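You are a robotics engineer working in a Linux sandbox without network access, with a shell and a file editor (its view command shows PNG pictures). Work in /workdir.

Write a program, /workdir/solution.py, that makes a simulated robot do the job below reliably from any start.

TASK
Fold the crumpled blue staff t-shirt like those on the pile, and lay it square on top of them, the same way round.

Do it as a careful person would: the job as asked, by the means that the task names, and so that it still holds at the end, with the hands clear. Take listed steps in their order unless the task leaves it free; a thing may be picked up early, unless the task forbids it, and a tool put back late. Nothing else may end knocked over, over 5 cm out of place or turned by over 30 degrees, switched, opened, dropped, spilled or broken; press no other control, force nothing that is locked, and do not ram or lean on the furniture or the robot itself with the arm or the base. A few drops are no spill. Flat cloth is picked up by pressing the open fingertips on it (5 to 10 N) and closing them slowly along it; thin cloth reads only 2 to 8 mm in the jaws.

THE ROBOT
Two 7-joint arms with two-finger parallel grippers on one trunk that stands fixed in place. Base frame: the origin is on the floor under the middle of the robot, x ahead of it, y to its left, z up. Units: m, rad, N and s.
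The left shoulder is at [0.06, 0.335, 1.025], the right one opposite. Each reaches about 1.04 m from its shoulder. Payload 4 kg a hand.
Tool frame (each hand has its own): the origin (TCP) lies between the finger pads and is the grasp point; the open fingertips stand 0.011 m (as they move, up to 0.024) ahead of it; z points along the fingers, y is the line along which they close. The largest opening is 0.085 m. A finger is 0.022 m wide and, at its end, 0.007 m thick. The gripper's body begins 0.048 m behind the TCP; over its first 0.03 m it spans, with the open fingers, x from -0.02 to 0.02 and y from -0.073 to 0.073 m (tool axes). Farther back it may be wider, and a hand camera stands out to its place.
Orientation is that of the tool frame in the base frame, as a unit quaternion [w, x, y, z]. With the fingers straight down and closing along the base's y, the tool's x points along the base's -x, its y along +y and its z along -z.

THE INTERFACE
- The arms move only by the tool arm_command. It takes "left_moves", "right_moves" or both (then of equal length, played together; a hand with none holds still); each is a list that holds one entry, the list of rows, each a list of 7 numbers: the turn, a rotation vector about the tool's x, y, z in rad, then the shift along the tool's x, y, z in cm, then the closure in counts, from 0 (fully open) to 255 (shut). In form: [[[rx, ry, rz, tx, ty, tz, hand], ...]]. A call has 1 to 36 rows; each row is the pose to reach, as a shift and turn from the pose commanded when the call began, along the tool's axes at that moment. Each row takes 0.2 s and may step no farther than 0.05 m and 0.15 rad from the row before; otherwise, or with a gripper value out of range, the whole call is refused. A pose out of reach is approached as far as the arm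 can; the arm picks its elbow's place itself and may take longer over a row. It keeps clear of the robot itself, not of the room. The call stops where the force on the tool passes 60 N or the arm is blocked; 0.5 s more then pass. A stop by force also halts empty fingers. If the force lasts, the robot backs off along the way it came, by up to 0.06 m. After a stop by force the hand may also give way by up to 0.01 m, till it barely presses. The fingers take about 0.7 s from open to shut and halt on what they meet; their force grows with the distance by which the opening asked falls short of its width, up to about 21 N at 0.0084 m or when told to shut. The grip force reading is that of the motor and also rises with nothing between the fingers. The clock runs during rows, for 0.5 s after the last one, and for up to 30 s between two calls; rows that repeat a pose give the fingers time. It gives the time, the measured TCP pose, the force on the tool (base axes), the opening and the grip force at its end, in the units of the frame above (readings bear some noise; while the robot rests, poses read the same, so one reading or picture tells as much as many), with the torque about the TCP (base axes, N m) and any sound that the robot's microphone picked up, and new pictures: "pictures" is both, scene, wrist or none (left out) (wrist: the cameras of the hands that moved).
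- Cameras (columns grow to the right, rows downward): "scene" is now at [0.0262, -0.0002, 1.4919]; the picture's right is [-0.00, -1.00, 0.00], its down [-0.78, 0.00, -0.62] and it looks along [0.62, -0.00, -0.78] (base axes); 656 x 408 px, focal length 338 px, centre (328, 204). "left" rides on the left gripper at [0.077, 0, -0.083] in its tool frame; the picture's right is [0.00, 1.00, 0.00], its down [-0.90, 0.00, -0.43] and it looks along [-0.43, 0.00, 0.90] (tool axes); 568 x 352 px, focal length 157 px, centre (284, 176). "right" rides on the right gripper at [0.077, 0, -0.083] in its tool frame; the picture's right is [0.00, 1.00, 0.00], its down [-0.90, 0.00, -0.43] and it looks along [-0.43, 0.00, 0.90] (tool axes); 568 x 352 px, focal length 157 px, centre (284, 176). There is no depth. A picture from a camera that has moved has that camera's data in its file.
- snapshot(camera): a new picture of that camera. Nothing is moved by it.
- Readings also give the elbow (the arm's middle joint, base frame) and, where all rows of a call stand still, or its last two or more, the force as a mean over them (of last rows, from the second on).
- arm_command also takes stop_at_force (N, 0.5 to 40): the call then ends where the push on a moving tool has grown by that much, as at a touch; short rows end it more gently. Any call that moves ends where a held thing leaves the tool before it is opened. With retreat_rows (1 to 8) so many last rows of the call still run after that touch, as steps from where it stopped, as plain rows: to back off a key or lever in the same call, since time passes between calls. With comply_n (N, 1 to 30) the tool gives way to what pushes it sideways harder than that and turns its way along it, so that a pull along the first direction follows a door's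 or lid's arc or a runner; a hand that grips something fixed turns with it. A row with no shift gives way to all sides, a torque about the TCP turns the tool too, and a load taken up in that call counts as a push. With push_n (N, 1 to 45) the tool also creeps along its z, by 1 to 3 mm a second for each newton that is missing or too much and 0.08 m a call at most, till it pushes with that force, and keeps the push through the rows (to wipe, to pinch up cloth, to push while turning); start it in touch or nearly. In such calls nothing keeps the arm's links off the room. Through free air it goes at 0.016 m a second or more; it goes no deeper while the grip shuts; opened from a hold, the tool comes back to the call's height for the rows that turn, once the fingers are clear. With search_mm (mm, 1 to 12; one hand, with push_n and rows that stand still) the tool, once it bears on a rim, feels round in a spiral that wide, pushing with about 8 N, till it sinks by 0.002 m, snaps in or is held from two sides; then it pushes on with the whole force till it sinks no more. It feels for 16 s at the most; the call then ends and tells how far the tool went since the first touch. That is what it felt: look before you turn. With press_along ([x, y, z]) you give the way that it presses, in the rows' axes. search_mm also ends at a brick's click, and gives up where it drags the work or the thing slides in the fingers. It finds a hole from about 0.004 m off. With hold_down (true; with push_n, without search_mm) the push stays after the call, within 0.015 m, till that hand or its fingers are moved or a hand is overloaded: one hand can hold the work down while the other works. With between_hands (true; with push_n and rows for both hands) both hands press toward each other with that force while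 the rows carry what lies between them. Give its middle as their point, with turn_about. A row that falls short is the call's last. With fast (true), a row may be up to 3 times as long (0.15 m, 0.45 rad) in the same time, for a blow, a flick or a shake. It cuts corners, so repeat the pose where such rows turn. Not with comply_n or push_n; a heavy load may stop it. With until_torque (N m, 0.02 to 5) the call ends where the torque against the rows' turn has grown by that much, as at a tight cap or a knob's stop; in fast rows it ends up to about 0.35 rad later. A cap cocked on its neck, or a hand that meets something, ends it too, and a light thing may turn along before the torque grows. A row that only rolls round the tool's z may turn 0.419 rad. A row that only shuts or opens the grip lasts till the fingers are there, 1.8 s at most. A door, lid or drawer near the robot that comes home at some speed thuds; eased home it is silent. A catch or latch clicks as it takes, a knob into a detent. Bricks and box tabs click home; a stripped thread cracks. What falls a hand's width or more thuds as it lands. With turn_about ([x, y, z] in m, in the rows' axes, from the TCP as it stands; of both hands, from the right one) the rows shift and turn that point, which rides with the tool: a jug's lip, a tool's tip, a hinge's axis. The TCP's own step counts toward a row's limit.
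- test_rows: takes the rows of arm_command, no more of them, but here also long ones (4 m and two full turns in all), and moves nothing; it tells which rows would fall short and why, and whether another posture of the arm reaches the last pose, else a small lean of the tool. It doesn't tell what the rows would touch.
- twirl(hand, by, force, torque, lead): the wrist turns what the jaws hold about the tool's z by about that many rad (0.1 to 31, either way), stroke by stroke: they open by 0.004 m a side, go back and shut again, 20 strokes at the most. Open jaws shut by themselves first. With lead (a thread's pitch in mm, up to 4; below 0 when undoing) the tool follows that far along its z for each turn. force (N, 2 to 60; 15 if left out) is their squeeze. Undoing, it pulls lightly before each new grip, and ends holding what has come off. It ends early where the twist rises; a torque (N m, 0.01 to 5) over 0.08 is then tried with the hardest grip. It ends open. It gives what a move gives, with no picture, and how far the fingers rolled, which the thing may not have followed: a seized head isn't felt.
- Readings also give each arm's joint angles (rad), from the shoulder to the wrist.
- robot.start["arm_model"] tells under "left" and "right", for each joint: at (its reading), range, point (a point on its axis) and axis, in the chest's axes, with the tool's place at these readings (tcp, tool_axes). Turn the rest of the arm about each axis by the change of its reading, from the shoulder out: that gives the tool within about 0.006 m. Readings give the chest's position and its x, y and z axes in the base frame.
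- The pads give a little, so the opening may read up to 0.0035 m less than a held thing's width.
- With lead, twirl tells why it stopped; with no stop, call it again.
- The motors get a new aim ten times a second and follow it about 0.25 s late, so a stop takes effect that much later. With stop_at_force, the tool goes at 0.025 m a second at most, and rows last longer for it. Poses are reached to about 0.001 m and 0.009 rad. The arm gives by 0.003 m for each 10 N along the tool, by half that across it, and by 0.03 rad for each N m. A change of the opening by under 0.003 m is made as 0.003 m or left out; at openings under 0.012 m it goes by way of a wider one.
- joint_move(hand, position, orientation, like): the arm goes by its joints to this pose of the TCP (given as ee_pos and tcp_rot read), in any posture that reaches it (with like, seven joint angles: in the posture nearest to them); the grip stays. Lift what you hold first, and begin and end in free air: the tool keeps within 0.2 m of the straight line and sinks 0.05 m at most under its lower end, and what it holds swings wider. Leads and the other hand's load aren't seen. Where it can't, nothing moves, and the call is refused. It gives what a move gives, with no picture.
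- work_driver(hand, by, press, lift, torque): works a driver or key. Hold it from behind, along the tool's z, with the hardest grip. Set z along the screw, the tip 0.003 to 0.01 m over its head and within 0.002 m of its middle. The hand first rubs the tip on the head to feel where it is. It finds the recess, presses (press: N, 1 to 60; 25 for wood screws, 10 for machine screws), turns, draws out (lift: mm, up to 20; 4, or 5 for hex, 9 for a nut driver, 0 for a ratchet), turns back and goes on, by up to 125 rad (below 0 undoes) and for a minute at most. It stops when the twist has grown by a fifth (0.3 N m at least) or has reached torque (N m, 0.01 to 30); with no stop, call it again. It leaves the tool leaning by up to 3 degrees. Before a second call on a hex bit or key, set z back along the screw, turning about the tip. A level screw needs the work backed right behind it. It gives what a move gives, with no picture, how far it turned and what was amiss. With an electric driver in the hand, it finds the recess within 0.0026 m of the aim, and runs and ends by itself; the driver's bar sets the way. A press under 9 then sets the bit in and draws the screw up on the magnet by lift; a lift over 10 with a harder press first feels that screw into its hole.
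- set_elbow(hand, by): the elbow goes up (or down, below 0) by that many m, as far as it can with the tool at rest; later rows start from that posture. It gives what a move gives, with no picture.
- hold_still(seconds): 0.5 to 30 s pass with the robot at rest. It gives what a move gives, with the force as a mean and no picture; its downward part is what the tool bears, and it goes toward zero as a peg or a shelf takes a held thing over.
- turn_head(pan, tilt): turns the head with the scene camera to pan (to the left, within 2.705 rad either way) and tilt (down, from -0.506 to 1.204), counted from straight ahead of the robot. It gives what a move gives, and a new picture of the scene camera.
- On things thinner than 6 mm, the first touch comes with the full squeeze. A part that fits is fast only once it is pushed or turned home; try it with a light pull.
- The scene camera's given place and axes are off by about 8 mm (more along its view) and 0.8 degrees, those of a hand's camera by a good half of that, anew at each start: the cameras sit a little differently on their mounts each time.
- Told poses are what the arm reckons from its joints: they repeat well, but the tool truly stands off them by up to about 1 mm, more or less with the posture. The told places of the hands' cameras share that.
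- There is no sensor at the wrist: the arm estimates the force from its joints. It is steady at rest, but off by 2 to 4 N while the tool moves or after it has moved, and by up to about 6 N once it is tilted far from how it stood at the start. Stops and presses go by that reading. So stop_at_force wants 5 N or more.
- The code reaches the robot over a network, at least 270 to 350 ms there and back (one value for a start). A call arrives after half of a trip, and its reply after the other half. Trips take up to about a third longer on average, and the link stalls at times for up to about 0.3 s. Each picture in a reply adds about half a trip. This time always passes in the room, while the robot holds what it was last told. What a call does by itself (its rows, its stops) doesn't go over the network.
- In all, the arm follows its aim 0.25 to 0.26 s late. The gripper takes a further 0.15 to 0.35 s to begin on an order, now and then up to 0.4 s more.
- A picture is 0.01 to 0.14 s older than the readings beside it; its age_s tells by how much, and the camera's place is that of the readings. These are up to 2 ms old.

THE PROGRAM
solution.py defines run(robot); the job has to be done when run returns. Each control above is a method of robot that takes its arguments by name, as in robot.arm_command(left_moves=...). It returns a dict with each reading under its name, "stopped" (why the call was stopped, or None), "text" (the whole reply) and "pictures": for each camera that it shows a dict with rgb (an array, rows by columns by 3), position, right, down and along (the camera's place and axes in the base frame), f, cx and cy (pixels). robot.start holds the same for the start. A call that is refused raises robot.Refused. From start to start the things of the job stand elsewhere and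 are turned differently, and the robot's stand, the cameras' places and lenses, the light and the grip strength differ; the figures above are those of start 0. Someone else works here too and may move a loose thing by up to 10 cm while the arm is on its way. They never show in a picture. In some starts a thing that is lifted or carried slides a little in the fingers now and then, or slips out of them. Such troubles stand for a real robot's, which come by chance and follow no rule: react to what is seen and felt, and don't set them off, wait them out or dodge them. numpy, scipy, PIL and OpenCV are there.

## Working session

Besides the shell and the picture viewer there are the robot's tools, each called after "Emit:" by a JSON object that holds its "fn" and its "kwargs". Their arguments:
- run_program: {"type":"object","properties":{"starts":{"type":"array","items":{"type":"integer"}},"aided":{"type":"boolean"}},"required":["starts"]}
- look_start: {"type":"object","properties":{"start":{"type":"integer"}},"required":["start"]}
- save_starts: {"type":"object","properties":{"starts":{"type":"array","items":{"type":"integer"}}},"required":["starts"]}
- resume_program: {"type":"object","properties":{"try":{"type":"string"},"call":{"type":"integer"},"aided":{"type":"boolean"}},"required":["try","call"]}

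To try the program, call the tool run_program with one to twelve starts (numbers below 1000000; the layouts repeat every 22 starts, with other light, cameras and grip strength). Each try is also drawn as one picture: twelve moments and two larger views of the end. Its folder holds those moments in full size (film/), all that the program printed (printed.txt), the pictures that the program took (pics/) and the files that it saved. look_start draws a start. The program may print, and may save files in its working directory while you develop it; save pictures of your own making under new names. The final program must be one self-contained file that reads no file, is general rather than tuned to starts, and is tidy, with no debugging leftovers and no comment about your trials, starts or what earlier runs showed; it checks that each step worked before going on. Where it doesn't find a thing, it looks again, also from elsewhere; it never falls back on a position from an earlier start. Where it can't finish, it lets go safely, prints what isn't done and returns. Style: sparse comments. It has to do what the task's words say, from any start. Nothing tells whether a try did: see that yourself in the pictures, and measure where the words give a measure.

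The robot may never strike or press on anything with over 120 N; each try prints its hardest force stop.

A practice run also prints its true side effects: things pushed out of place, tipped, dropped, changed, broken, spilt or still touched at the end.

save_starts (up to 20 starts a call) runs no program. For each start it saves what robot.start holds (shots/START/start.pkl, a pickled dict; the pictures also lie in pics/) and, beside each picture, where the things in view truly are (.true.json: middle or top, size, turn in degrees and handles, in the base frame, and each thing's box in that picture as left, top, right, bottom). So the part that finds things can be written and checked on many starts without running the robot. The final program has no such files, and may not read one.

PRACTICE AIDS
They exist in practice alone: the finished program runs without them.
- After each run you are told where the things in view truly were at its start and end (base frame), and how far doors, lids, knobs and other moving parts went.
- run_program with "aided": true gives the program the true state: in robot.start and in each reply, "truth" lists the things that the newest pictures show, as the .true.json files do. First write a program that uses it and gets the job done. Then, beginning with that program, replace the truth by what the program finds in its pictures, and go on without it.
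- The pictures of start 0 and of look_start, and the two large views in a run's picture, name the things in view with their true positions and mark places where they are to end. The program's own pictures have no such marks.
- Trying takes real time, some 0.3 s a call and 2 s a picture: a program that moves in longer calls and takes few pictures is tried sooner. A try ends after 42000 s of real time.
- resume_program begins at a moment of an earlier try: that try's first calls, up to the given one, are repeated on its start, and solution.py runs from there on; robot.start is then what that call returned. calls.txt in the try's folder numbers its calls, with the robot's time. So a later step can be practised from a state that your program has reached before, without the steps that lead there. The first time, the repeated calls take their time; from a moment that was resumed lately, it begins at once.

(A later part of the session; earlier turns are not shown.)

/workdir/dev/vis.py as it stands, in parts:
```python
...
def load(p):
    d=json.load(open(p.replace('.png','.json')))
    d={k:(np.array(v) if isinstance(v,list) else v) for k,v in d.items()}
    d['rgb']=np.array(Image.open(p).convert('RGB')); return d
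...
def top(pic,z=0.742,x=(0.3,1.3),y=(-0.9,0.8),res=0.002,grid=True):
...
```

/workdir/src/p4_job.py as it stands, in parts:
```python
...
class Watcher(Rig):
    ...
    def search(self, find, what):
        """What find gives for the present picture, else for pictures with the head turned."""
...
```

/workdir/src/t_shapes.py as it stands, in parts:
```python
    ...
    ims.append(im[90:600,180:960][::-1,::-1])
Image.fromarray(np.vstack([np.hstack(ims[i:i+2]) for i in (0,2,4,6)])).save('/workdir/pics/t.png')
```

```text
[look] t=128.5 real=4  | l [0.48 0.62 1.05] e=0 F=[0. 0. 0.] g=41.7 | r [ 0.42 -0.68  1.05] e=0 F=[0. 0. 0.] g=41.7
      corners=[[0.678,-0.258,0.749],[0.667,0.298,0.783],[0.495,0.183,0.751],[0.607,-0.284,0.754]] top_z=0.801 own_corners=[[0.542,-0.045,0.742],[0.545,-0.078,0.742],[0.507,0.159,0.742],[0.59,0.282,0.747]] lies_
######### 007_start0/pics/027_scene
  == find_pile None (array([ 0.711, -0.495]), np.float64(1.2))
  == side_spots ({'left': array([0.591, 0.358]), 'right': array([ 0.578, -0.191])}, {'left': np.float64(1.5463260924402205), 'right': np.float64(-1.5952665611495727)}) 
[grab] t=132.0 real=4  | l [0.591 0.358 0.846] e=0 F=[0. 0. 0.] g=41.7 | r [ 0.578 -0.191  0.846] e=0 F=[0. 0. 0.] g=41.7
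  == differs False 
[grab] t=133.5 real=4  | l [0.591 0.358 0.758] e=0 F=[0. 0. 0.] g=41.7 | r [ 0.578 -0.191  0.758] e=0 F=[0. 0. 0.] g=41.7
[grab] t=134.8 real=4  | l [0.591 0.358 0.758] e=0 F=[0. 0. 0.] g=4.0 | r [ 0.578 -0.191  0.758] e=0 F=[0. 0. 0.] g=4.0
[lift] t=138.3 real=4  | l [0.573 0.322 1.276] e=0 F=[0. 0. 0.] g=4.0 | r [ 0.573 -0.227  1.276] e=0 F=[0. 0. 0.] g=4.0
[stretch] t=140.8 real=4  | l [0.573 0.362 1.276] e=0 F=[0. 0. 0.] g=4.0 | r [ 0.573 -0.267  1.276] e=0 F=[0. 0. 0.] g=4.0
[lay] t=145.9 real=4  | l [0.923 0.36  0.771] e=0 F=[0. 0. 0.] g=4.0 | r [ 0.923 -0.265  0.771] e=0 F=[0. 0. 0.] g=4.0
[look] t=151.0 real=4  | l [0.48 0.62 1.05] e=0 F=[0. 0. 0.] g=41.7 | r [ 0.42 -0.68  1.05] e=0 F=[0. 0. 0.] g=41.7
      corners=[[0.678,-0.258,0.749],[0.667,0.298,0.783],[0.495,0.183,0.751],[0.607,-0.284,0.754]] top_z=0.801 own_corners=[[0.542,-0.045,0.742],[0.545,-0.078,0.742],[0.507,0.159,0.742],[0.59,0.282,0.747]] lies_
[grab] t=155.7 real=4  | l [0.908 0.133 0.846] e=0 F=[0. 0. 0.] g=41.7 | r [0.512 0.133 0.846] e=0 F=[0. 0. 0.] g=41.7
  == differs False 
[grab] t=157.2 real=4  | l [0.908 0.133 0.763] e=0 F=[0. 0. 0.] g=41.7 | r [0.512 0.133 0.758] e=0 F=[0. 0. 0.] g=41.7
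[grab] t=158.5 real=4  | l [0.908 0.133 0.763] e=0 F=[0. 0. 0.] g=4.0 | r [0.512 0.133 0.758] e=0 F=[0. 0. 0.] g=4.0
[lift] t=162.0 real=4  | l [0.905 0.46  1.131] e=0 F=[0. 0. 0.] g=4.0 | r [0.509 0.46  1.131] e=0 F=[0. 0. 0.] g=4.0
[stretch] t=163.7 real=4  | l [0.925 0.46  1.131] e=0 F=[0. 0. 0.] g=4.0 | r [0.489 0.46  1.131] e=0 F=[0. 0. 0.] g=4.0
[lay] t=167.8 real=4  | l [ 0.924 -0.01   0.762] e=0 F=[0. 0. 0.] g=4.0 | r [ 0.491 -0.01   0.762] e=0 F=[0. 0. 0.] g=4.0
[look] t=173.3 real=4  | l [0.48 0.62 1.05] e=0 F=[0. 0. 0.] g=41.7 | r [ 0.42 -0.68  1.05] e=0 F=[0. 0. 0.] g=41.7
      corners=[[0.678,-0.258,0.749],[0.667,0.298,0.783],[0.495,0.183,0.751],[0.607,-0.284,0.754]] top_z=0.801 own_corners=[[0.542,-0.045,0.742],[0.545,-0.078,0.742],[0.507,0.159,0.742],[0.59,0.282,0.747]] lies_
[slide_pile] t=176.8 real=5  | r [ 0.715 -0.689  0.865] e=0 F=[0. 0. 0.] g=85.0
  == differs False 
[slide_pile] t=179.3 real=5  | r [ 0.715 -0.689  0.752] e=0 F=[0. 0. 0.] g=85.0
[slide_pile] t=183.0 real=5  | r [ 0.709 -0.409  0.752] e=0 F=[0. 0. 0.] g=85.0
[look] t=186.5 real=5  | l [0.48 0.62 1.05] e=0 F=[0. 0. 0.] g=41.7 | r [ 0.42 -0.68  1.05] e=0 F=[0. 0. 0.] g=85.0
      corners=[[0.678,-0.258,0.749],[0.667,0.298,0.783],[0.495,0.183,0.751],[0.607,-0.284,0.754]] top_z=0.801 own_corners=[[0.542,-0.045,0.742],[0.545,-0.078,0.742],[0.507,0.159,0.742],[0.59,0.282,0.747]] lies_
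[grab] t=190.6 real=5  | r [ 0.556 -0.     0.846] e=0 F=[0. 0. 0.] g=58.3 | l [0.556 0.26  0.846] e=0 F=[0. 0. 0.] g=58.3
  == differs False 
[grab] t=192.1 real=5  | r [ 0.556 -0.     0.758] e=0 F=[0. 0. 0.] g=58.3 | l [0.556 0.26  0.758] e=0 F=[0. 0. 0.] g=58.3
[grab] t=193.4 real=5  | r [ 0.556 -0.     0.758] e=0 F=[0. 0. 0.] g=4.0 | l [0.556 0.26  0.758] e=0 F=[0. 0. 0.] g=4.0
[lift] t=198.3 real=5  | l [ 0.793 -0.14   1.266] e=0 F=[0. 0. 0.] g=4.0 | r [ 0.532 -0.14   1.266] e=0 F=[0. 0. 0.] g=4.0
[stretch] t=199.8 real=5  | l [ 0.805 -0.14   1.266] e=0 F=[0. 0. 0.] g=4.0 | r [ 0.52  -0.14   1.266] e=0 F=[0. 0. 0.] g=4.0
[lay] t=204.1 real=5  | l [0.803 0.33  0.766] e=0 F=[0. 0. 0.] g=4.0 | r [0.523 0.33  0.766] e=0 F=[0. 0. 0.] g=4.0
[look] t=210.6 real=5  | l [0.48 0.62 1.05] e=0 F=[0. 0. 0.] g=41.7 | r [ 0.42 -0.68  1.05] e=0 F=[0. 0. 0.] g=41.7
      corners=[[0.678,-0.258,0.749],[0.667,0.298,0.783],[0.495,0.183,0.751],[0.607,-0.284,0.754]] top_z=0.801 own_corners=[[0.542,-0.045,0.742],[0.545,-0.078,0.742],[0.507,0.159,0.742],[0.59,0.282,0.747]] lies_
[grab] t=215.5 real=5  | l [0.523 0.084 0.846] e=0 F=[0. 0. 0.] g=58.3 | r [0.783 0.089 0.846] e=0 F=[0. 0. 0.] g=58.3
  == differs False 
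[grab] t=217.0 real=5  | l [0.523 0.084 0.761] e=0 F=[0. 0. 0.] g=58.3 | r [0.783 0.089 0.762] e=0 F=[0. 0. 0.] g=58.3
[grab] t=218.3 real=5  | l [0.523 0.084 0.761] e=0 F=[0. 0. 0.] g=4.0 | r [0.783 0.089 0.762] e=0 F=[0. 0. 0.] g=4.0
[lift] t=221.8 real=5  | l [0.55  0.112 1.265] e=0 F=[0. 0. 0.] g=4.0 | r [0.81  0.117 1.265] e=0 F=[0. 0. 0.] g=4.0
[stretch] t=223.3 real=5  | l [0.538 0.112 1.265] e=0 F=[0. 0. 0.] g=4.0 | r [0.822 0.117 1.265] e=0 F=[0. 0. 0.] g=4.0
[lay] t=227.6 real=5  | l [ 0.549 -0.368  0.807] e=0 F=[0. 0. 0.] g=4.0 | r [ 0.829 -0.363  0.807] e=0 F=[0. 0. 0.] g=4.0
[look] t=234.1 real=5  | l [0.48 0.62 1.05] e=0 F=[0. 0. 0.] g=41.7 | r [ 0.42 -0.68  1.05] e=0 F=[0. 0. 0.] g=41.7
      corners=[[0.678,-0.258,0.749],[0.667,0.298,0.783],[0.495,0.183,0.751],[0.607,-0.284,0.754]] top_z=0.801 own_corners=[[0.542,-0.045,0.742],[0.545,-0.078,0.742],[0.507,0.159,0.742],[0.59,0.282,0.747]] lies_
[grab] t=238.6 real=5  | l [ 0.553 -0.148  0.885] e=0 F=[0. 0. 0.] g=58.3 | r [ 0.813 -0.143  0.885] e=0 F=[0. 0. 0.] g=58.3
  == differs False 
[grab] t=240.1 real=5  | l [ 0.553 -0.148  0.8  ] e=0 F=[0. 0. 0.] g=58.3 | r [ 0.813 -0.143  0.8  ] e=0 F=[0. 0. 0.] g=58.3
[grab] t=241.4 real=5  | l [ 0.553 -0.148  0.8  ] e=0 F=[0. 0. 0.] g=4.0 | r [ 0.813 -0.143  0.8  ] e=0 F=[0. 0. 0.] g=4.0
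[lift] t=244.3 real=5  | l [ 0.557 -0.348  1.015] e=0 F=[0. 0. 0.] g=4.0 | r [ 0.817 -0.343  1.015] e=0 F=[0. 0. 0.] g=4.0
[stretch] t=245.8 real=5  | l [ 0.545 -0.348  1.015] e=0 F=[0. 0. 0.] g=4.0 | r [ 0.829 -0.343  1.015] e=0 F=[0. 0. 0.] g=4.0
[lay] t=248.5 real=5  | l [ 0.542 -0.123  0.807] e=0 F=[0. 0. 0.] g=4.0 | r [ 0.822 -0.118  0.807] e=0 F=[0. 0. 0.] g=4.0
[look] t=253.6 real=6  | l [0.48 0.62 1.05] e=0 F=[0. 0. 0.] g=41.7 | r [ 0.42 -0.68  1.05] e=0 F=[0. 0. 0.] g=41.7
      corners=[[0.678,-0.258,0.749],[0.667,0.298,0.783],[0.495,0.183,0.751],[0.607,-0.284,0.754]] top_z=0.801 own_corners=[[0.542,-0.045,0.742],[0.545,-0.078,0.742],[0.507,0.159,0.742],[0.59,0.282,0.747]] lies_
[slide_pile] t=257.7 real=6  | r [ 0.706 -0.061  0.865] e=0 F=[0. 0. 0.] g=85.0
  == differs False 
[slide_pile] t=260.2 real=6  | r [ 0.706 -0.061  0.752] e=0 F=[0. 0. 0.] g=85.0
[slide_pile] t=264.1 real=6  | r [ 0.712 -0.346  0.752] e=0 F=[0. 0. 0.] g=85.0
[look] t=268.0 real=6  | l [0.48 0.62 1.05] e=0 F=[0. 0. 0.] g=41.7 | r [ 0.42 -0.68  1.05] e=0 F=[0. 0. 0.] g=85.0
      corners=[[0.678,-0.258,0.749],[0.667,0.298,0.783],[0.495,0.183,0.751],[0.607,-0.284,0.754]] top_z=0.801 own_corners=[[0.542,-0.045,0.742],[0.545,-0.078,0.742],[0.507,0.159,0.742],[0.59,0.282,0.747]] lies_
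```

Emit:
{"fn": "run_program", "kwargs": {"starts": [1,6], "aided": true}}

```text
start 1: the program crashed; ended at 123 s after 28 calls; force stops 0; side effects: staff tee is still touched; picture: runs/019_start1/film.png
truly, at the start (base frame, m): blue staff t-shirt middle [0.655, 0.03, 0.761], its own corners (two of the hem, then the upper outer ends) [[0.58, -0.079, 0.742], [0.587, -0.112, 0.742], [0.525, 0.12, 0.742], [0.595, 0.251, 0.747]], the middle of its top edge [0.732, 0.2, 0.745], 27% lying open
truly, at the end (base frame, m): blue staff t-shirt middle [0.572, 0.109, 1.018], its own corners (two of the hem, then the upper outer ends) [[0.585, -0.252, 1.241], [0.569, -0.234, 0.794], [0.586, 0.22, 0.741], [0.555, 0.301, 1.133]], the middle of its top edge [0.585, 0.393, 1.041], 13% lying open
4.2 real=1003  | l [0.989 0.391 0.775] e=13 F=[-2. -2. -0.] g=4.1 | r [ 0.981 -0.237  0.769] e=5 F=[0. 3. 1.] g=3.6
[look] t=91.2 real=1061  | l [0.484 0.623 1.052] e=6 F=[-1. -1. -1.] g=42.0 | r [ 0.419 -0.681  1.053] e=4 F=[1. 0. 0.] g=41.5
      corners=[[1.003,-0.222,0.758],[1.039,0.409,0.75],[0.578,0.359,0.749],[0.585,-0.177,0.742]] top_z=0.784 own_corners=[[0.585,-0.177,0.742],[0.988,-0.164,0.78],[0.815,0.205,0.753],[0.599,0.371,0.746]] lies_open=0.73 neck=[0.978,0.414,0.742]
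  == find_pile None (array([ 0.707, -0.503]), np.float64(1.6))
  == side_spots ({'left': array([0.733, 0.388]), 'right': array([ 0.612, -0.159])}, {'left': np.float64(1.3515032729047591), 'right': np.float64(-1.790089380685034)}) 
[grab] t=95.9 real=1065  | l [0.741 0.393 0.846] e=10 F=[ 0. -1. -0.] g=42.0 | r [ 0.613 -0.162  0.842] e=3 F=[ 1. -1.  1.] g=41.5
  == differs False 
[grab] t=97.5 real=1072  | l [0.743 0.394 0.758] e=12 F=[ 0. -1.  1.] g=42.0 | r [ 0.612 -0.163  0.754] e=4 F=[0. 0. 1.] g=41.5
[grab] t=108.4 real=1296  | l [0.743 0.394 0.75 ] e=0 F=[-1. -1.  6.] g=0.5 | r [ 0.613 -0.162  0.751] e=0 F=[ 0. -1.  5.] g=2.4
[grab] t=110.1 real=1332  | l [0.742 0.394 0.779] e=3 F=[-1.  0. -0.] g=49.9
[grab] t=111.9 real=1366  | l [0.743 0.394 0.752] e=1 F=[-0.  0. -1.] g=49.9
[grab] t=119.6 real=1523  | l [0.745 0.394 0.75 ] e=0 F=[-1. -0.  8.] g=4.3
[lift] t=123.1 real=1598  | l [0.571 0.331 1.264] e=8 F=[ 0. -2. -0.] g=2.9 | r [ 0.569 -0.236  1.268] e=5 F=[ 2.  1. -0.] g=0.5
Traceback (most recent call last):
  File "solution.py", line 911, in run
    job.fold()
    ~~~~~~~~^^
  File "solution.py", line 901, in fold
    self.fold_across(self.spread())
                     ~~~~~~~~~~~^^
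  File "solution.py", line 946, in g
    r = f(self, *a, **k)
  File "solution.py", line 700, in spread
    pose = self.insist(self.spread_once)
  File "solution.py", line 691, in insist
    return step()
  File "solution.py", line 732, in spread_once
    self.lift(goal, run - 0.09, z + 0.53, {})
    ~~~~~~~~~^^^^^^^^^^^^^^^^^^^^^^^^^^^^^^^^
  File "solution.py", line 628, in lift
    self.carry(ways)
    ~~~~~~~~~~^^^^^^
  File "solution.py", line 610, in carry
    raise Mishap(why or "the shirt slipped from the fingers")
<run_path>.Mishap: the shirt slipped from the fingers

start 6: the program crashed; ended at 360 s after 76 calls; force stops 0; side effects: none; picture: runs/019_start6/film.png
truly, at the start (base frame, m): blue staff t-shirt middle [0.671, 0.152, 0.761], its own corners (two of the hem, then the upper outer ends) [[0.572, 0.064, 0.742], [0.571, 0.031, 0.742], [0.567, 0.271, 0.742], [0.667, 0.381, 0.747]], the middle of its top edge [0.787, 0.298, 0.745], 27% lying open
truly, at the end (base frame, m): blue staff t-shirt middle [0.706, 0.202, 0.749], its own corners (two of the hem, then the upper outer ends) [[0.505, -0.135, 0.742], [0.905, -0.115, 0.749], [0.691, 0.407, 0.741], [0.468, 0.337, 0.725]], the middle of its top edge [0.841, 0.32, 0.742], 59% lying open
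0.494 0.761] e=7 F=[ 1. -6.  1.] g=4.0 | r [ 0.982 -0.151  0.766] e=12 F=[-1.  8. -0.] g=4.0
[look] t=325.5 real=2951  | l [0.477 0.624 1.053] e=6 F=[ 0.  0. -1.] g=41.9 | r [ 0.415 -0.685  1.06 ] e=12 F=[-2.  2. -1.] g=41.9
      corners=[[1.069,-0.05,0.751],[1.009,0.529,0.761],[0.507,0.294,0.742],[0.673,-0.155,0.75]] top_z=0.771 own_corners=[[0.668,-0.149,0.742],[0.507,0.294,0.742],[0.988,0.488,0.754],[0.924,-0.088,0.75]] lies_open=0.67 neck=[0.852,0.278,0.746]
  == find_pile None (array([ 0.709, -0.403]), np.float64(1.5))
  == side_spots ({'left': array([0.885, 0.379]), 'right': array([0.532, 0.277])}, {'left': np.float64(0.2825422100085484), 'right': np.float64(-2.8590504435812445)}) 
[grab] t=332.2 real=2955  | l [0.88  0.387 0.835] e=10 F=[ 0.  2. -2.] g=41.9 | r [0.538 0.266 0.832] e=15 F=[-0. -1.  0.] g=41.9
  == differs False 
[grab] t=334.2 real=2964  | l [0.88  0.389 0.753] e=11 F=[-0.  1.  2.] g=41.9 | r [0.539 0.267 0.751] e=13 F=[-1.  0.  5.] g=38.9
[grab] t=341.2 real=3041  | l [0.882 0.387 0.754] e=0 F=[ 0. -1.  6.] g=3.6 | r [0.54  0.267 0.753] e=0 F=[-2.  0.  6.] g=3.6
[lift] t=345.5 real=3082  | l [0.576 0.322 1.267] e=7 F=[ 0.  1. -0.] g=3.6 | r [ 0.574 -0.035  1.266] e=5 F=[-2.  0.  0.] g=3.2
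[stretch] t=348.1 real=3104  | l [0.577 0.362 1.267] e=7 F=[ 1. -0. -1.] g=3.6 | r [ 0.574 -0.075  1.266] e=5 F=[-1.  1. -0.] g=3.2
[lay] t=353.6 real=3151  | l [0.921 0.367 0.759] e=6 F=[-1.  1.  3.] g=3.2 | r [ 0.921 -0.076  0.758] e=7 F=[ 0.  2. -1.] g=2.9
[look] t=360.0 real=3178  | l [0.48  0.617 1.051] e=3 F=[ 1.  1. -2.] g=41.2 | r [ 0.42  -0.681  1.05 ] e=1 F=[-1.  0.  0.] g=41.9
      corners=[[0.943,-0.099,0.752],[0.927,0.398,0.743],[0.45,0.377,0.734],[0.505,-0.135,0.742]] top_z=0.78 own_corners=[[0.505,-0.135,0.742],[0.905,-0.115,0.749],[0.691,0.407,0.741],[0.468,0.337,0.725]] lies_open=0.59 neck=[0.841,0.32,0.742]
Traceback (most recent call last):
  File "solution.py", line 911, in run
    job.fold()
    ~~~~~~~~^^
  File "solution.py", line 901, in fold
    self.fold_across(self.spread())
                     ~~~~~~~~~~~^^
  File "solution.py", line 946, in g
    r = f(self, *a, **k)
  File "solution.py", line 703, in spread
    raise Mishap("the shirt would not lie flat")
<run_path>.Mishap: the shirt would not lie flat
```

```bash
cd /workdir; cat > dev/lg.py <<'EOF'
import sys,glob,re
for f in sorted(glob.glob(f'/workdir/runs/{sys.argv[1]}*/printed.txt')):
    print('#',f)
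    for l in open(f):
        l=re.sub(r'np\.float64\(([-\d.e]+)\)',lambda m:f'{float(m.group(1)):.3f}',l.rstrip()).replace('array','').replace('  ',' ')
        l=re.sub(r' corners=\S+','',l); l=re.sub(r' real=\d+','',l); l=l.replace('stopped in row','stop').replace('the force on the tool changed by as much as','F')
        if 'differs False' in l or l.startswith(' File') or '~~' in l: continue
        if len(sys.argv)>2 and not re.search(sys.argv[2],l): continue
        print(l[:200])
EOF
python3 dev/lg.py 019_start1 | head -60; ls runs/019_start1/pics runs/019_start6/pics | grep png | tr '\n' ' '
```

```text
# /workdir/runs/019_start1/printed.txt
[survey] t=3.6 | l [0.639 0.16 1.04 ] e=1 F=[-2. 0. -0.] g=85.2 | r [ 0.66 -0.42 1.04] e=1 F=[-1. -0. -1.] g=85.2
[survey] t=9.9 | l [0.64 0.16 1.04] e=0 F=[-0. -1. 1.] g=85.2 | r [ 0.66 -0.42 1.04] e=0 F=[ 0. -1. -0.] g=85.2
[survey] t=13.7 | l [0.48 0.62 1.05] e=0 F=[-0. -2. 1.] g=85.2 | r [ 0.42 -0.679 1.05 ] e=1 F=[1. 0. 0.] g=85.2
[feel_table] t=18.3 | l [0.68 0.35 0.78] e=0 F=[-0. -1. 1.] g=0.0
[feel_table] t=21.0 stop 9 (left hand): F was asked; the c | l [0.68 0.35 0.748] e=0 F=[-1. -1. 2.] g=0.0
 == find_pile None (([ 0.708, -0.503]), 1.600)
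 == survey None (0.741, 0.777, 0.480, 0.508)
[look] t=24.5 | l [0.479 0.62 1.05 ] e=1 F=[-1. -3. 1.] g=0.0 | r [ 0.42 -0.679 1.05 ] e=1 F=[-0. 0. 1.] g=85.2
   top_z=0.801 own_corners=[[0.58,-0.079,0.742],[0.587,-0.112,0.742],[0.525,0.12,0.742],[0.595,0.251,0.747]] lies_open=0.27 neck=[0.732,0.2,0.745]
   pile [0.71, -0.504, 0.769] -89.0
 == find_pile None (([ 0.707, -0.503]), 1.600)
 == corner_spots ({'left': ([0.597, 0.231]), 'right': ([ 0.603, -0.094])}, {'left': 1.588, 'right': -1.554})
[grab] t=29.6 | l [0.597 0.231 0.841] e=1 F=[-0. -2. -0.] g=41.5 | r [ 0.604 -0.094 0.842] e=1 F=[-0. 0. -0.] g=41.3
[grab] t=31.4 | l [0.598 0.23 0.754] e=1 F=[-1. -1. 4.] g=42.0 | r [ 0.604 -0.094 0.755] e=2 F=[1. 0. 3.] g=41.3
[grab] t=38.3 | l [0.598 0.231 0.754] e=0 F=[-1. -1. 6.] g=4.3 | r [ 0.605 -0.094 0.756] e=0 F=[ 2. -0. 6.] g=4.8
[lift] t=42.6 | l [0.569 0.239 1.269] e=2 F=[-1. -2. 1.] g=4.1 | r [ 0.569 -0.086 1.267] e=5 F=[ 0. 0. -0.] g=4.3
[stretch] t=46.6 stop 16 (right hand): F was asked; the | l [0.569 0.306 1.269] e=0 F=[ 0. -3. -2.] g=3.6 | r [ 0.568 -0.153 1.267] e=0 F=[2. 3. 1.] g=4.3
[lay] t=51.9 | l [0.981 0.305 0.769] e=2 F=[-1. -3. 0.] g=3.6 | r [ 0.987 -0.151 0.774] e=10 F=[0. 2. 2.] g=4.1
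[look] t=58.4 | l [0.481 0.621 1.051] e=2 F=[ 0. -0. 0.] g=41.5 | r [ 0.421 -0.68  1.049] e=2 F=[ 1. -0. -0.] g=42.0
   top_z=0.8 own_corners=[[0.968,-0.111,0.748],[0.581,-0.189,0.756],[0.661,0.099,0.741],[1.013,0.256,0.762]] lies_open=0.62 neck=[0.675,0.273,0.742]
   pile [0.71, -0.504, 0.769] -89.0
 == find_pile None (([ 0.707, -0.503]), 1.600)
 == side_spots None
 == corner_spots ({'left': ([0.621, 0.238]), 'right': ([ 0.604, -0.238])}, {'left': 1.535, 'right': -1.606})
[grab] t=62.2 | l [0.622 0.241 0.84 ] e=3 F=[-0. -1. 1.] g=41.5 | r [ 0.61 -0.239 0.842] e=6 F=[1. 1. 0.] g=42.0
[grab] t=63.8 | l [0.623 0.242 0.753] e=4 F=[-1. -0. 1.] g=41.5 | r [ 0.611 -0.238 0.755] e=7 F=[ 0. -0. 1.] g=42.0
[grab] t=70.9 | l [0.624 0.241 0.75 ] e=0 F=[-1. -0. 6.] g=4.1 | r [ 0.613 -0.239 0.752] e=0 F=[ 2. -1. 6.] g=4.1
[lift] t=74.5 | l [0.567 0.314 1.269] e=5 F=[-1. -2. -1.] g=4.1 | r [ 0.561 -0.164 1.267] e=10 F=[ 1. -0. 0.] g=3.6
[stretch] t=78.7 stop 17 (right hand): F was asked; the | l [0.566 0.387 1.268] e=0 F=[-1. -1. -1.] g=4.1 | r [ 0.561 -0.238 1.266] e=0 F=[ 1. 1. -0.] g=3.6
[lay] t=84.2 | l [0.989 0.391 0.775] e=13 F=[-2. -2. -0.] g=4.1 | r [ 0.981 -0.237 0.769] e=5 F=[0. 3. 1.] g=3.6
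[look] t=91.2 | l [0.484 0.623 1.052] e=6 F=[-1. -1. -1.] g=42.0 | r [ 0.419 -0.681 1.053] e=4 F=[1. 0. 0.] g=41.5
   top_z=0.784 own_corners=[[0.585,-0.177,0.742],[0.988,-0.164,0.78],[0.815,0.205,0.753],[0.599,0.371,0.746]] lies_open=0.73 neck=[0.978,0.414,0.742]
 == find_pile None (([ 0.707, -0.503]), 1.600)
 == side_spots ({'left': ([0.733, 0.388]), 'right': ([ 0.612, -0.159])}, {'left': 1.352, 'right': -1.790})
[grab] t=95.9 | l [0.741 0.393 0.846] e=10 F=[ 0. -1. -0.] g=42.0 | r [ 0.613 -0.162 0.842] e=3 F=[ 1. -1. 1.] g=41.5
[grab] t=97.5 | l [0.743 0.394 0.758] e=12 F=[ 0. -1. 1.] g=42.0 | r [ 0.612 -0.163 0.754] e=4 F=[0. 0. 1.] g=41.5
[grab] t=108.4 | l [0.743 0.394 0.75 ] e=0 F=[-1. -1. 6.] g=0.5 | r [ 0.613 -0.162 0.751] e=0 F=[ 0. -1. 5.] g=2.4
[grab] t=110.1 | l [0.742 0.394 0.779] e=3 F=[-1. 0. -0.] g=49.9
[grab] t=111.9 | l [0.743 0.394 0.752] e=1 F=[-0. 0. -1.] g=49.9
[grab] t=119.6 | l [0.745 0.394 0.75 ] e=0 F=[-1. -0. 8.] g=4.3
[lift] t=123.1 | l [0.571 0.331 1.264] e=8 F=[ 0. -2. -0.] g=2.9 | r [ 0.569 -0.236 1.268] e=5 F=[ 2. 1. -0.] g=0.5
Traceback (most recent call last):
<run_path>.Mishap: the shirt slipped from the fingers
000_left.png 000_right.png 000_scene.png 001_scene.png 002_left.png 002_right.png 003_left.png 003_right.png 005_scene.png 009_scene.png 010_scene.png 017_scene.png 018_scene.png 019_scene.png 024_scene.png 025_scene.png 026_scene.png 027_scene.png 000_left.png 000_right.png 000_scene.png 001_scene.png 002_left.png 002_right.png 003_left.png 003_right.png 005_scene.png 009_scene.png 010_scene.png 016_scene.png 017_scene.png 018_scene.png 027_scene.png 028_scene.png 029_scene.png 030_scene.png 035_scene.png 036_scene.png 037_scene.png 038_scene.png 047_scene.png 048_scene.png 049_scene.png 050_scene.png 055_scene.png 056_scene.png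 057_scene.png 058_scene.png 063_scene.png 064_scene.png 065_scene.png 066_scene.png 071_scene.png 072_scene.png 073_scene.png 074_scene.png 078_scene.png 079_scene.png 080_scene.png 081_scene.png 085_scene.png 086_scene.png 087_scene.png 
```

```bash
cd /workdir; python3 dev/lg.py 019_start6 | head -75
```

```text
# /workdir/runs/019_start6/printed.txt
[survey] t=4.8 | l [0.64 0.16 1.04] e=0 F=[-1. -1. -1.] g=85.1 | r [ 0.66 -0.419 1.041] e=2 F=[-2. 0. 0.] g=85.1
[survey] t=11.9 | l [0.64 0.16 1.04] e=0 F=[ 0. -0. -0.] g=85.1 | r [ 0.66 -0.419 1.04 ] e=1 F=[-2. -1. 1.] g=85.1
[survey] t=16.4 | l [0.481 0.62 1.051] e=2 F=[-1. 1. -1.] g=85.1 | r [ 0.42 -0.679 1.05 ] e=1 F=[-2. 0. -0.] g=85.1
[feel_table] t=21.4 | l [0.666 0.445 0.779] e=1 F=[ 1. -1. -0.] g=0.0
[feel_table] t=24.0 stop 9 (left hand): F was asked; the c | l [0.665 0.446 0.747] e=0 F=[ 0. 0. -1.] g=0.0
 == find_pile None (([ 0.708, -0.403]), 1.400)
 == survey None (0.740, 0.774, 0.483, 0.607)
[look] t=27.8 | l [0.481 0.62 1.049] e=2 F=[-1. 2. -1.] g=0.0 | r [ 0.42 -0.679 1.05 ] e=1 F=[-2. -0. -1.] g=85.1
   top_z=0.801 own_corners=[[0.572,0.064,0.742],[0.571,0.031,0.742],[0.567,0.271,0.742],[0.667,0.381,0.747]] lies_open=0.27 neck=[0.787,0.298,0.745]
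 == find_pile None (([ 0.709, -0.404]), 1.400)
 == corner_spots ({'left': ([0.664, 0.361]), 'right': ([0.589, 0.042])}, {'left': 1.341, 'right': -1.801})
[grab] t=33.9 | l [0.664 0.361 0.84 ] e=0 F=[0. 1. 1.] g=41.9 | r [0.588 0.043 0.841] e=1 F=[-2. 0. -1.] g=41.2
[grab] t=35.5 | l [0.665 0.36 0.753] e=2 F=[1. 1. 2.] g=41.9 | r [0.589 0.043 0.755] e=2 F=[-1. 1. 1.] g=41.2
[grab] t=38.5 | l [0.665 0.361 0.754] e=0 F=[-1. 0. 6.] g=4.0 | r [0.59 0.043 0.755] e=0 F=[-0. -0. 6.] g=4.3
[lift] t=42.1 | l [0.57 0.339 1.266] e=5 F=[-0. 0. 0.] g=3.6 | r [0.571 0.012 1.266] e=5 F=[ 1. 2. -0.] g=4.0
[stretch] t=46.1 stop 16 (left hand): F was asked; the | l [0.571 0.405 1.266] e=0 F=[-1. -3. -0.] g=3.6 | r [ 0.57 -0.055 1.266] e=0 F=[-2. 2. 1.] g=4.0
[lay] t=51.6 | l [0.99 0.407 0.774] e=12 F=[ 0. -3. 0.] g=3.6 | r [ 0.987 -0.051 0.771] e=7 F=[ 0. 4. -1.] g=3.6
[look] t=58.5 | l [0.483 0.622 1.051] e=4 F=[ 0. 1. -1.] g=41.6 | r [ 0.423 -0.68  1.048] e=4 F=[-1. 0. -0.] g=41.6
   top_z=0.783 own_corners=[[0.961,-0.007,0.753],[0.606,-0.197,0.749],[0.679,0.308,0.741],[1.02,0.415,0.776]] lies_open=0.8 neck=[0.82,0.463,0.742]
 == find_pile None (([ 0.709, -0.404]), 1.500)
 == side_spots None
 == corner_spots ({'left': ([0.745, 0.453]), 'right': ([ 0.626, -0.176])}, {'left': 1.384, 'right': -1.758})
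[grab] t=62.4 | l [0.751 0.457 0.844] e=8 F=[1. 1. 0.] g=41.6 | r [ 0.63 -0.175 0.84 ] e=4 F=[-1. -0. -1.] g=41.6
[grab] t=64.2 | l [0.753 0.457 0.756] e=10 F=[0. 1. 0.] g=41.6 | r [ 0.632 -0.177 0.753] e=6 F=[-2. -0. -2.] g=41.6
[grab] t=71.1 | l [0.755 0.458 0.75 ] e=0 F=[-0. 1. 6.] g=2.0 | r [ 0.633 -0.176 0.751] e=0 F=[-3. -0. 6.] g=1.3
[grab] t=72.8 | r [ 0.631 -0.177 0.776] e=5 F=[-1. 0. 1.] g=50.0
[grab] t=73.9 | r [ 0.632 -0.176 0.749] e=3 F=[-2. 2. 1.] g=50.0
[grab] t=80.7 | r [ 0.634 -0.176 0.75 ] e=0 F=[-1. 1. 8.] g=4.9
[lift] t=84.3 | l [0.573 0.498 1.266] e=5 F=[ 2. 1. -3.] g=2.0 | r [ 0.576 -0.148 1.266] e=6 F=[-0. -1. -1.] g=3.2
[stretch] t=86.8 stop 8 (left hand): F was asked; the c | l [0.573 0.526 1.266] e=0 F=[ 1. -1. -1.] g=2.0 | r [ 0.575 -0.176 1.266] e=0 F=[-0. 1. -1.] g=3.2
[lay] t=92.2 | l [0.986 0.528 0.768] e=6 F=[-1. -1. 2.] g=2.0 | r [ 0.982 -0.172 0.766] e=2 F=[-2. 2. 0.] g=3.2
[look] t=98.7 | l [0.481 0.622 1.05 ] e=2 F=[ 1. 1. -1.] g=41.9 | r [ 0.418 -0.68  1.05 ] e=2 F=[-2. -1. 1.] g=42.5
   top_z=0.772 own_corners=[[0.603,-0.087,0.742],[0.988,-0.187,0.748],[0.785,0.315,0.751],[0.577,0.458,0.752]] lies_open=0.75 neck=[0.951,0.525,0.752]
 == find_pile None (([ 0.709, -0.404]), 1.500)
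 == side_spots ({'left': ([0.71 , 0.478]), 'right': ([ 0.612, -0.072])}, {'left': 1.395, 'right': -1.746})
[grab] t=103.7 | l [0.712 0.482 0.84 ] e=5 F=[ 0. 3. -0.] g=41.9 | r [ 0.612 -0.073 0.842] e=2 F=[-1. 0. -1.] g=42.5
[grab] t=106.1 | l [0.712 0.483 0.753] e=6 F=[ 0. -0. -0.] g=41.9 | r [ 0.612 -0.071 0.754] e=1 F=[-2. -1. -0.] g=42.5
[grab] t=117.0 | l [0.714 0.483 0.75 ] e=0 F=[-1. -1. 6.] g=2.3 | r [ 0.614 -0.071 0.751] e=0 F=[ 0. -1. 7.] g=3.2
[lift] t=120.5 | l [0.568 0.422 1.264] e=10 F=[ 1. 1. -1.] g=2.3 | r [ 0.572 -0.138 1.265] e=6 F=[-0. 2. -1.] g=2.9
[stretch] t=122.9 stop 8 (left hand): F was asked; the c | l [0.568 0.452 1.264] e=0 F=[ 0. -1. -1.] g=2.3 | r [ 0.572 -0.167 1.266] e=0 F=[-2. 2. -1.] g=2.3
[lay] t=129.0 | l [0.924 0.454 0.766] e=2 F=[-0. -1. 1.] g=2.3 | r [ 0.925 -0.162 0.767] e=3 F=[-1. 1. -1.] g=2.3
[look] t=135.3 | l [0.48 0.621 1.05 ] e=1 F=[-1. 0. -1.] g=41.2 | r [ 0.418 -0.679 1.046] e=4 F=[-2. 0. 0.] g=41.6
   top_z=0.763 own_corners=[[0.937,-0.156,0.744],[0.495,-0.167,0.742],[0.661,0.308,0.741],[0.821,0.382,0.755]] lies_open=0.85 neck=[0.704,0.503,0.742]
 == find_pile None (([ 0.709, -0.404]), 1.500)
 == side_spots None
 == corner_spots ({'left': ([0.639, 0.49 ]), 'right': ([ 0.941, -0.139])}, {'left': 2.018, 'right': -3.324})
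[grab] t=140.7 | l [0.64 0.492 0.841] e=1 F=[ 1. 1. -2.] g=41.2 | r [ 0.943 -0.141 0.842] e=4 F=[-2. -0. -0.] g=41.6
[grab] t=143.2 | l [0.64 0.492 0.753] e=2 F=[ 1. 2. -1.] g=41.2 | r [ 0.944 -0.139 0.759] e=3 F=[-2. -0. -0.] g=41.6
[grab] t=147.2 | l [0.642 0.492 0.75 ] e=0 F=[1. 1. 4.] g=2.0 | r [ 0.952 -0.139 0.755] e=0 F=[-2. 0. 5.] g=0.0
[grab] t=149.8 | r [ 0.951 -0.14  0.776] e=4 F=[ 0. 0. -2.] g=49.7
[grab] t=150.8 | r [ 0.951 -0.14  0.754] e=4 F=[-2. 1. -0.] g=49.7
[grab] t=159.2 | r [ 0.964 -0.139 0.754] e=0 F=[-2. 3. 9.] g=5.6
[lift] t=163.3 | l [0.571 0.529 1.264] e=6 F=[ 1. -1. -3.] g=2.0 | r [ 0.577 -0.175 1.264] e=8 F=[-0. 1. -2.] g=3.2
[stretch] t=165.8 | l [0.571 0.563 1.265] e=6 F=[-1. -4. -2.] g=2.0 | r [ 0.577 -0.209 1.265] e=9 F=[-0. 4. -1.] g=3.2
[lay] t=171.4 | l [0.982 0.56 0.761] e=5 F=[ 1. -5. -1.] g=2.0 | r [ 0.98 -0.213 0.757] e=9 F=[-1. 3. 0.] g=3.2
[look] t=177.7 | l [0.478 0.618 1.045] e=5 F=[ 3. 0. -1.] g=41.9 | r [ 0.42 -0.678 1.052] e=3 F=[-1. -0. -0.] g=42.5
   top_z=0.764 own_corners=[[1.016,-0.157,0.746],[0.605,0.018,0.742],[0.697,0.516,0.741],[0.775,0.251,0.755]] lies_open=0.65 neck=[0.967,0.541,0.742]
 == find_pile None (([ 0.709, -0.404]), 1.400)
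 == side_spots ({'left': ([0.827, 0.534]), 'right': ([0.622, 0.033])}, {'left': 4.181, 'right': -1.960})
[grab] t=183.7 | l [0.826 0.533 0.836] e=5 F=[1. 0. 1.] g=41.9 | r [0.621 0.032 0.832] e=8 F=[ 1. 2. -0.] g=42.5
[grab] t=185.3 | l [0.827 0.533 0.752] e=4 F=[ 2. -1. 6.] g=42.5 | r [0.621 0.032 0.748] e=4 F=[-2. -2. 8.] g=42.5
[grab] t=192.4 | l [0.828 0.536 0.753] e=0 F=[-1. -1. 6.] g=3.6 | r [0.622 0.031 0.751] e=0 F=[-0. -0. 6.] g=6.5
[lift] t=196.6 | l [0.57 0.415 1.264] e=7 F=[ 1. -3. -0.] g=3.6 | r [ 0.578 -0.122 1.268] e=8 F=[-2. 3. 0.] g=5.9
[stretch] t=199.0 | l [0.571 0.453 1.264] e=8 F=[-0. -5. 1.] g=3.2 | r [ 0.577 -0.16  1.268] e=8 F=[-1. 5. -2.] g=5.9
[lay] t=204.4 | l [0.921 0.452 0.761] e=7 F=[-0. -4. -1.] g=3.2 | r [ 0.92 -0.163 0.76 ] e=6 F=[-0. 4. 1.] g=4.9
[look] t=210.9 | l [0.477 0.618 1.045] e=6 F=[ 1. -0. -1.] g=41.2 | r [ 0.42 -0.677 1.056] e=7 F=[-0. 1. 0.] g=41.9
   top_z=0.761 own_corners=[[0.549,-0.176,0.746],[0.95,-0.096,0.748],[0.817,0.41,0.747],[0.466,0.336,0.64]] lies_open=0.83 neck=[0.714,0.504,0.742]
 == find_pile None (([ 0.709, -0.404]), 1.400)
 == lies_flat False
 == side_spots ({'left': ([0.522, 0.195]), 'right': ([ 0.555, -0.153])}, {'left': 1.665, 'right': -1.477})
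[grab] t=217.7 | l [0.52 0.194 0.834] e=7 F=[ 1. 1. -2.] g=41.2 | r [ 0.553 -0.153 0.84 ] e=1 F=[-2. -0. -0.] g=41.9
[grab] t=219.3 | l [0.521 0.194 0.748] e=4 F=[1. 1. 6.] g=41.6 | r [ 0.552 -0.153 0.751] e=3 F=[-2. -0. -0.] g=41.9
[grab] t=230.2 | l [0.521 0.194 0.75 ] e=0 F=[ 0. -0. 6.] g=4.0 | r [ 0.553 -0.153 0.751] e=0 F=[-1. 1. 6.] g=4.0
[lift] t=236.4 | l [0.981 0.318 1.281] e=5 F=[-1. -1. -2.] g=3.6 | r [ 0.989 -0.024 1.272] e=15 F=[ 1. 2. -2.] g=3.6Exception ignored on flushing sys.stdout:
BrokenPipeError: [Errno 32] Broken pipe
```

```bash
cd /workdir/dev; cat > tops.py <<'EOF'
import sys,glob,os
from vis import *
# tops.py cols res run:pic,pic ... ; a pic with ! is shown raw
cols=int(sys.argv[1]); res=float(sys.argv[2]); ims=[]
for a in sys.argv[3:]:
    r,ps=a.split(':'); run=glob.glob(f'/workdir/runs/{r}*')[0]
    for p in ps.split(','):
        raw=p.endswith('!'); p=p.rstrip('!')
        f=f'{run}/pics/{p}.png' if '_' in p else f'{run}/pics/{int(p):03d}_scene.png'
        box=eval(os.environ.get('BOX','(0.38,1.2,-0.45,0.66)'))
        t=top(load(f),z=float(os.environ.get('Z',0.742)),x=box[:2],y=box[2:],res=res)
        if raw: t=cv2.resize(load(f)['rgb'],t.shape[1::-1],interpolation=cv2.INTER_CUBIC)
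        cv2.putText(t,f'{r} {p}',(40,t.shape[0]-6),0,0.45,(255,0,255),1); ims.append(t)
while len(ims)%cols: ims.append(ims[0]*0)
Image.fromarray(np.vstack([np.hstack(ims[i:i+cols]) for i in range(0,len(ims),cols)])).save('/workdir/pics/t.png')
EOF
python3 tops.py 3 0.002 019_start1:17!,18,25,26 019_start6:16!,18,30,38,50,58,66,74
```

```text
(no output)
```

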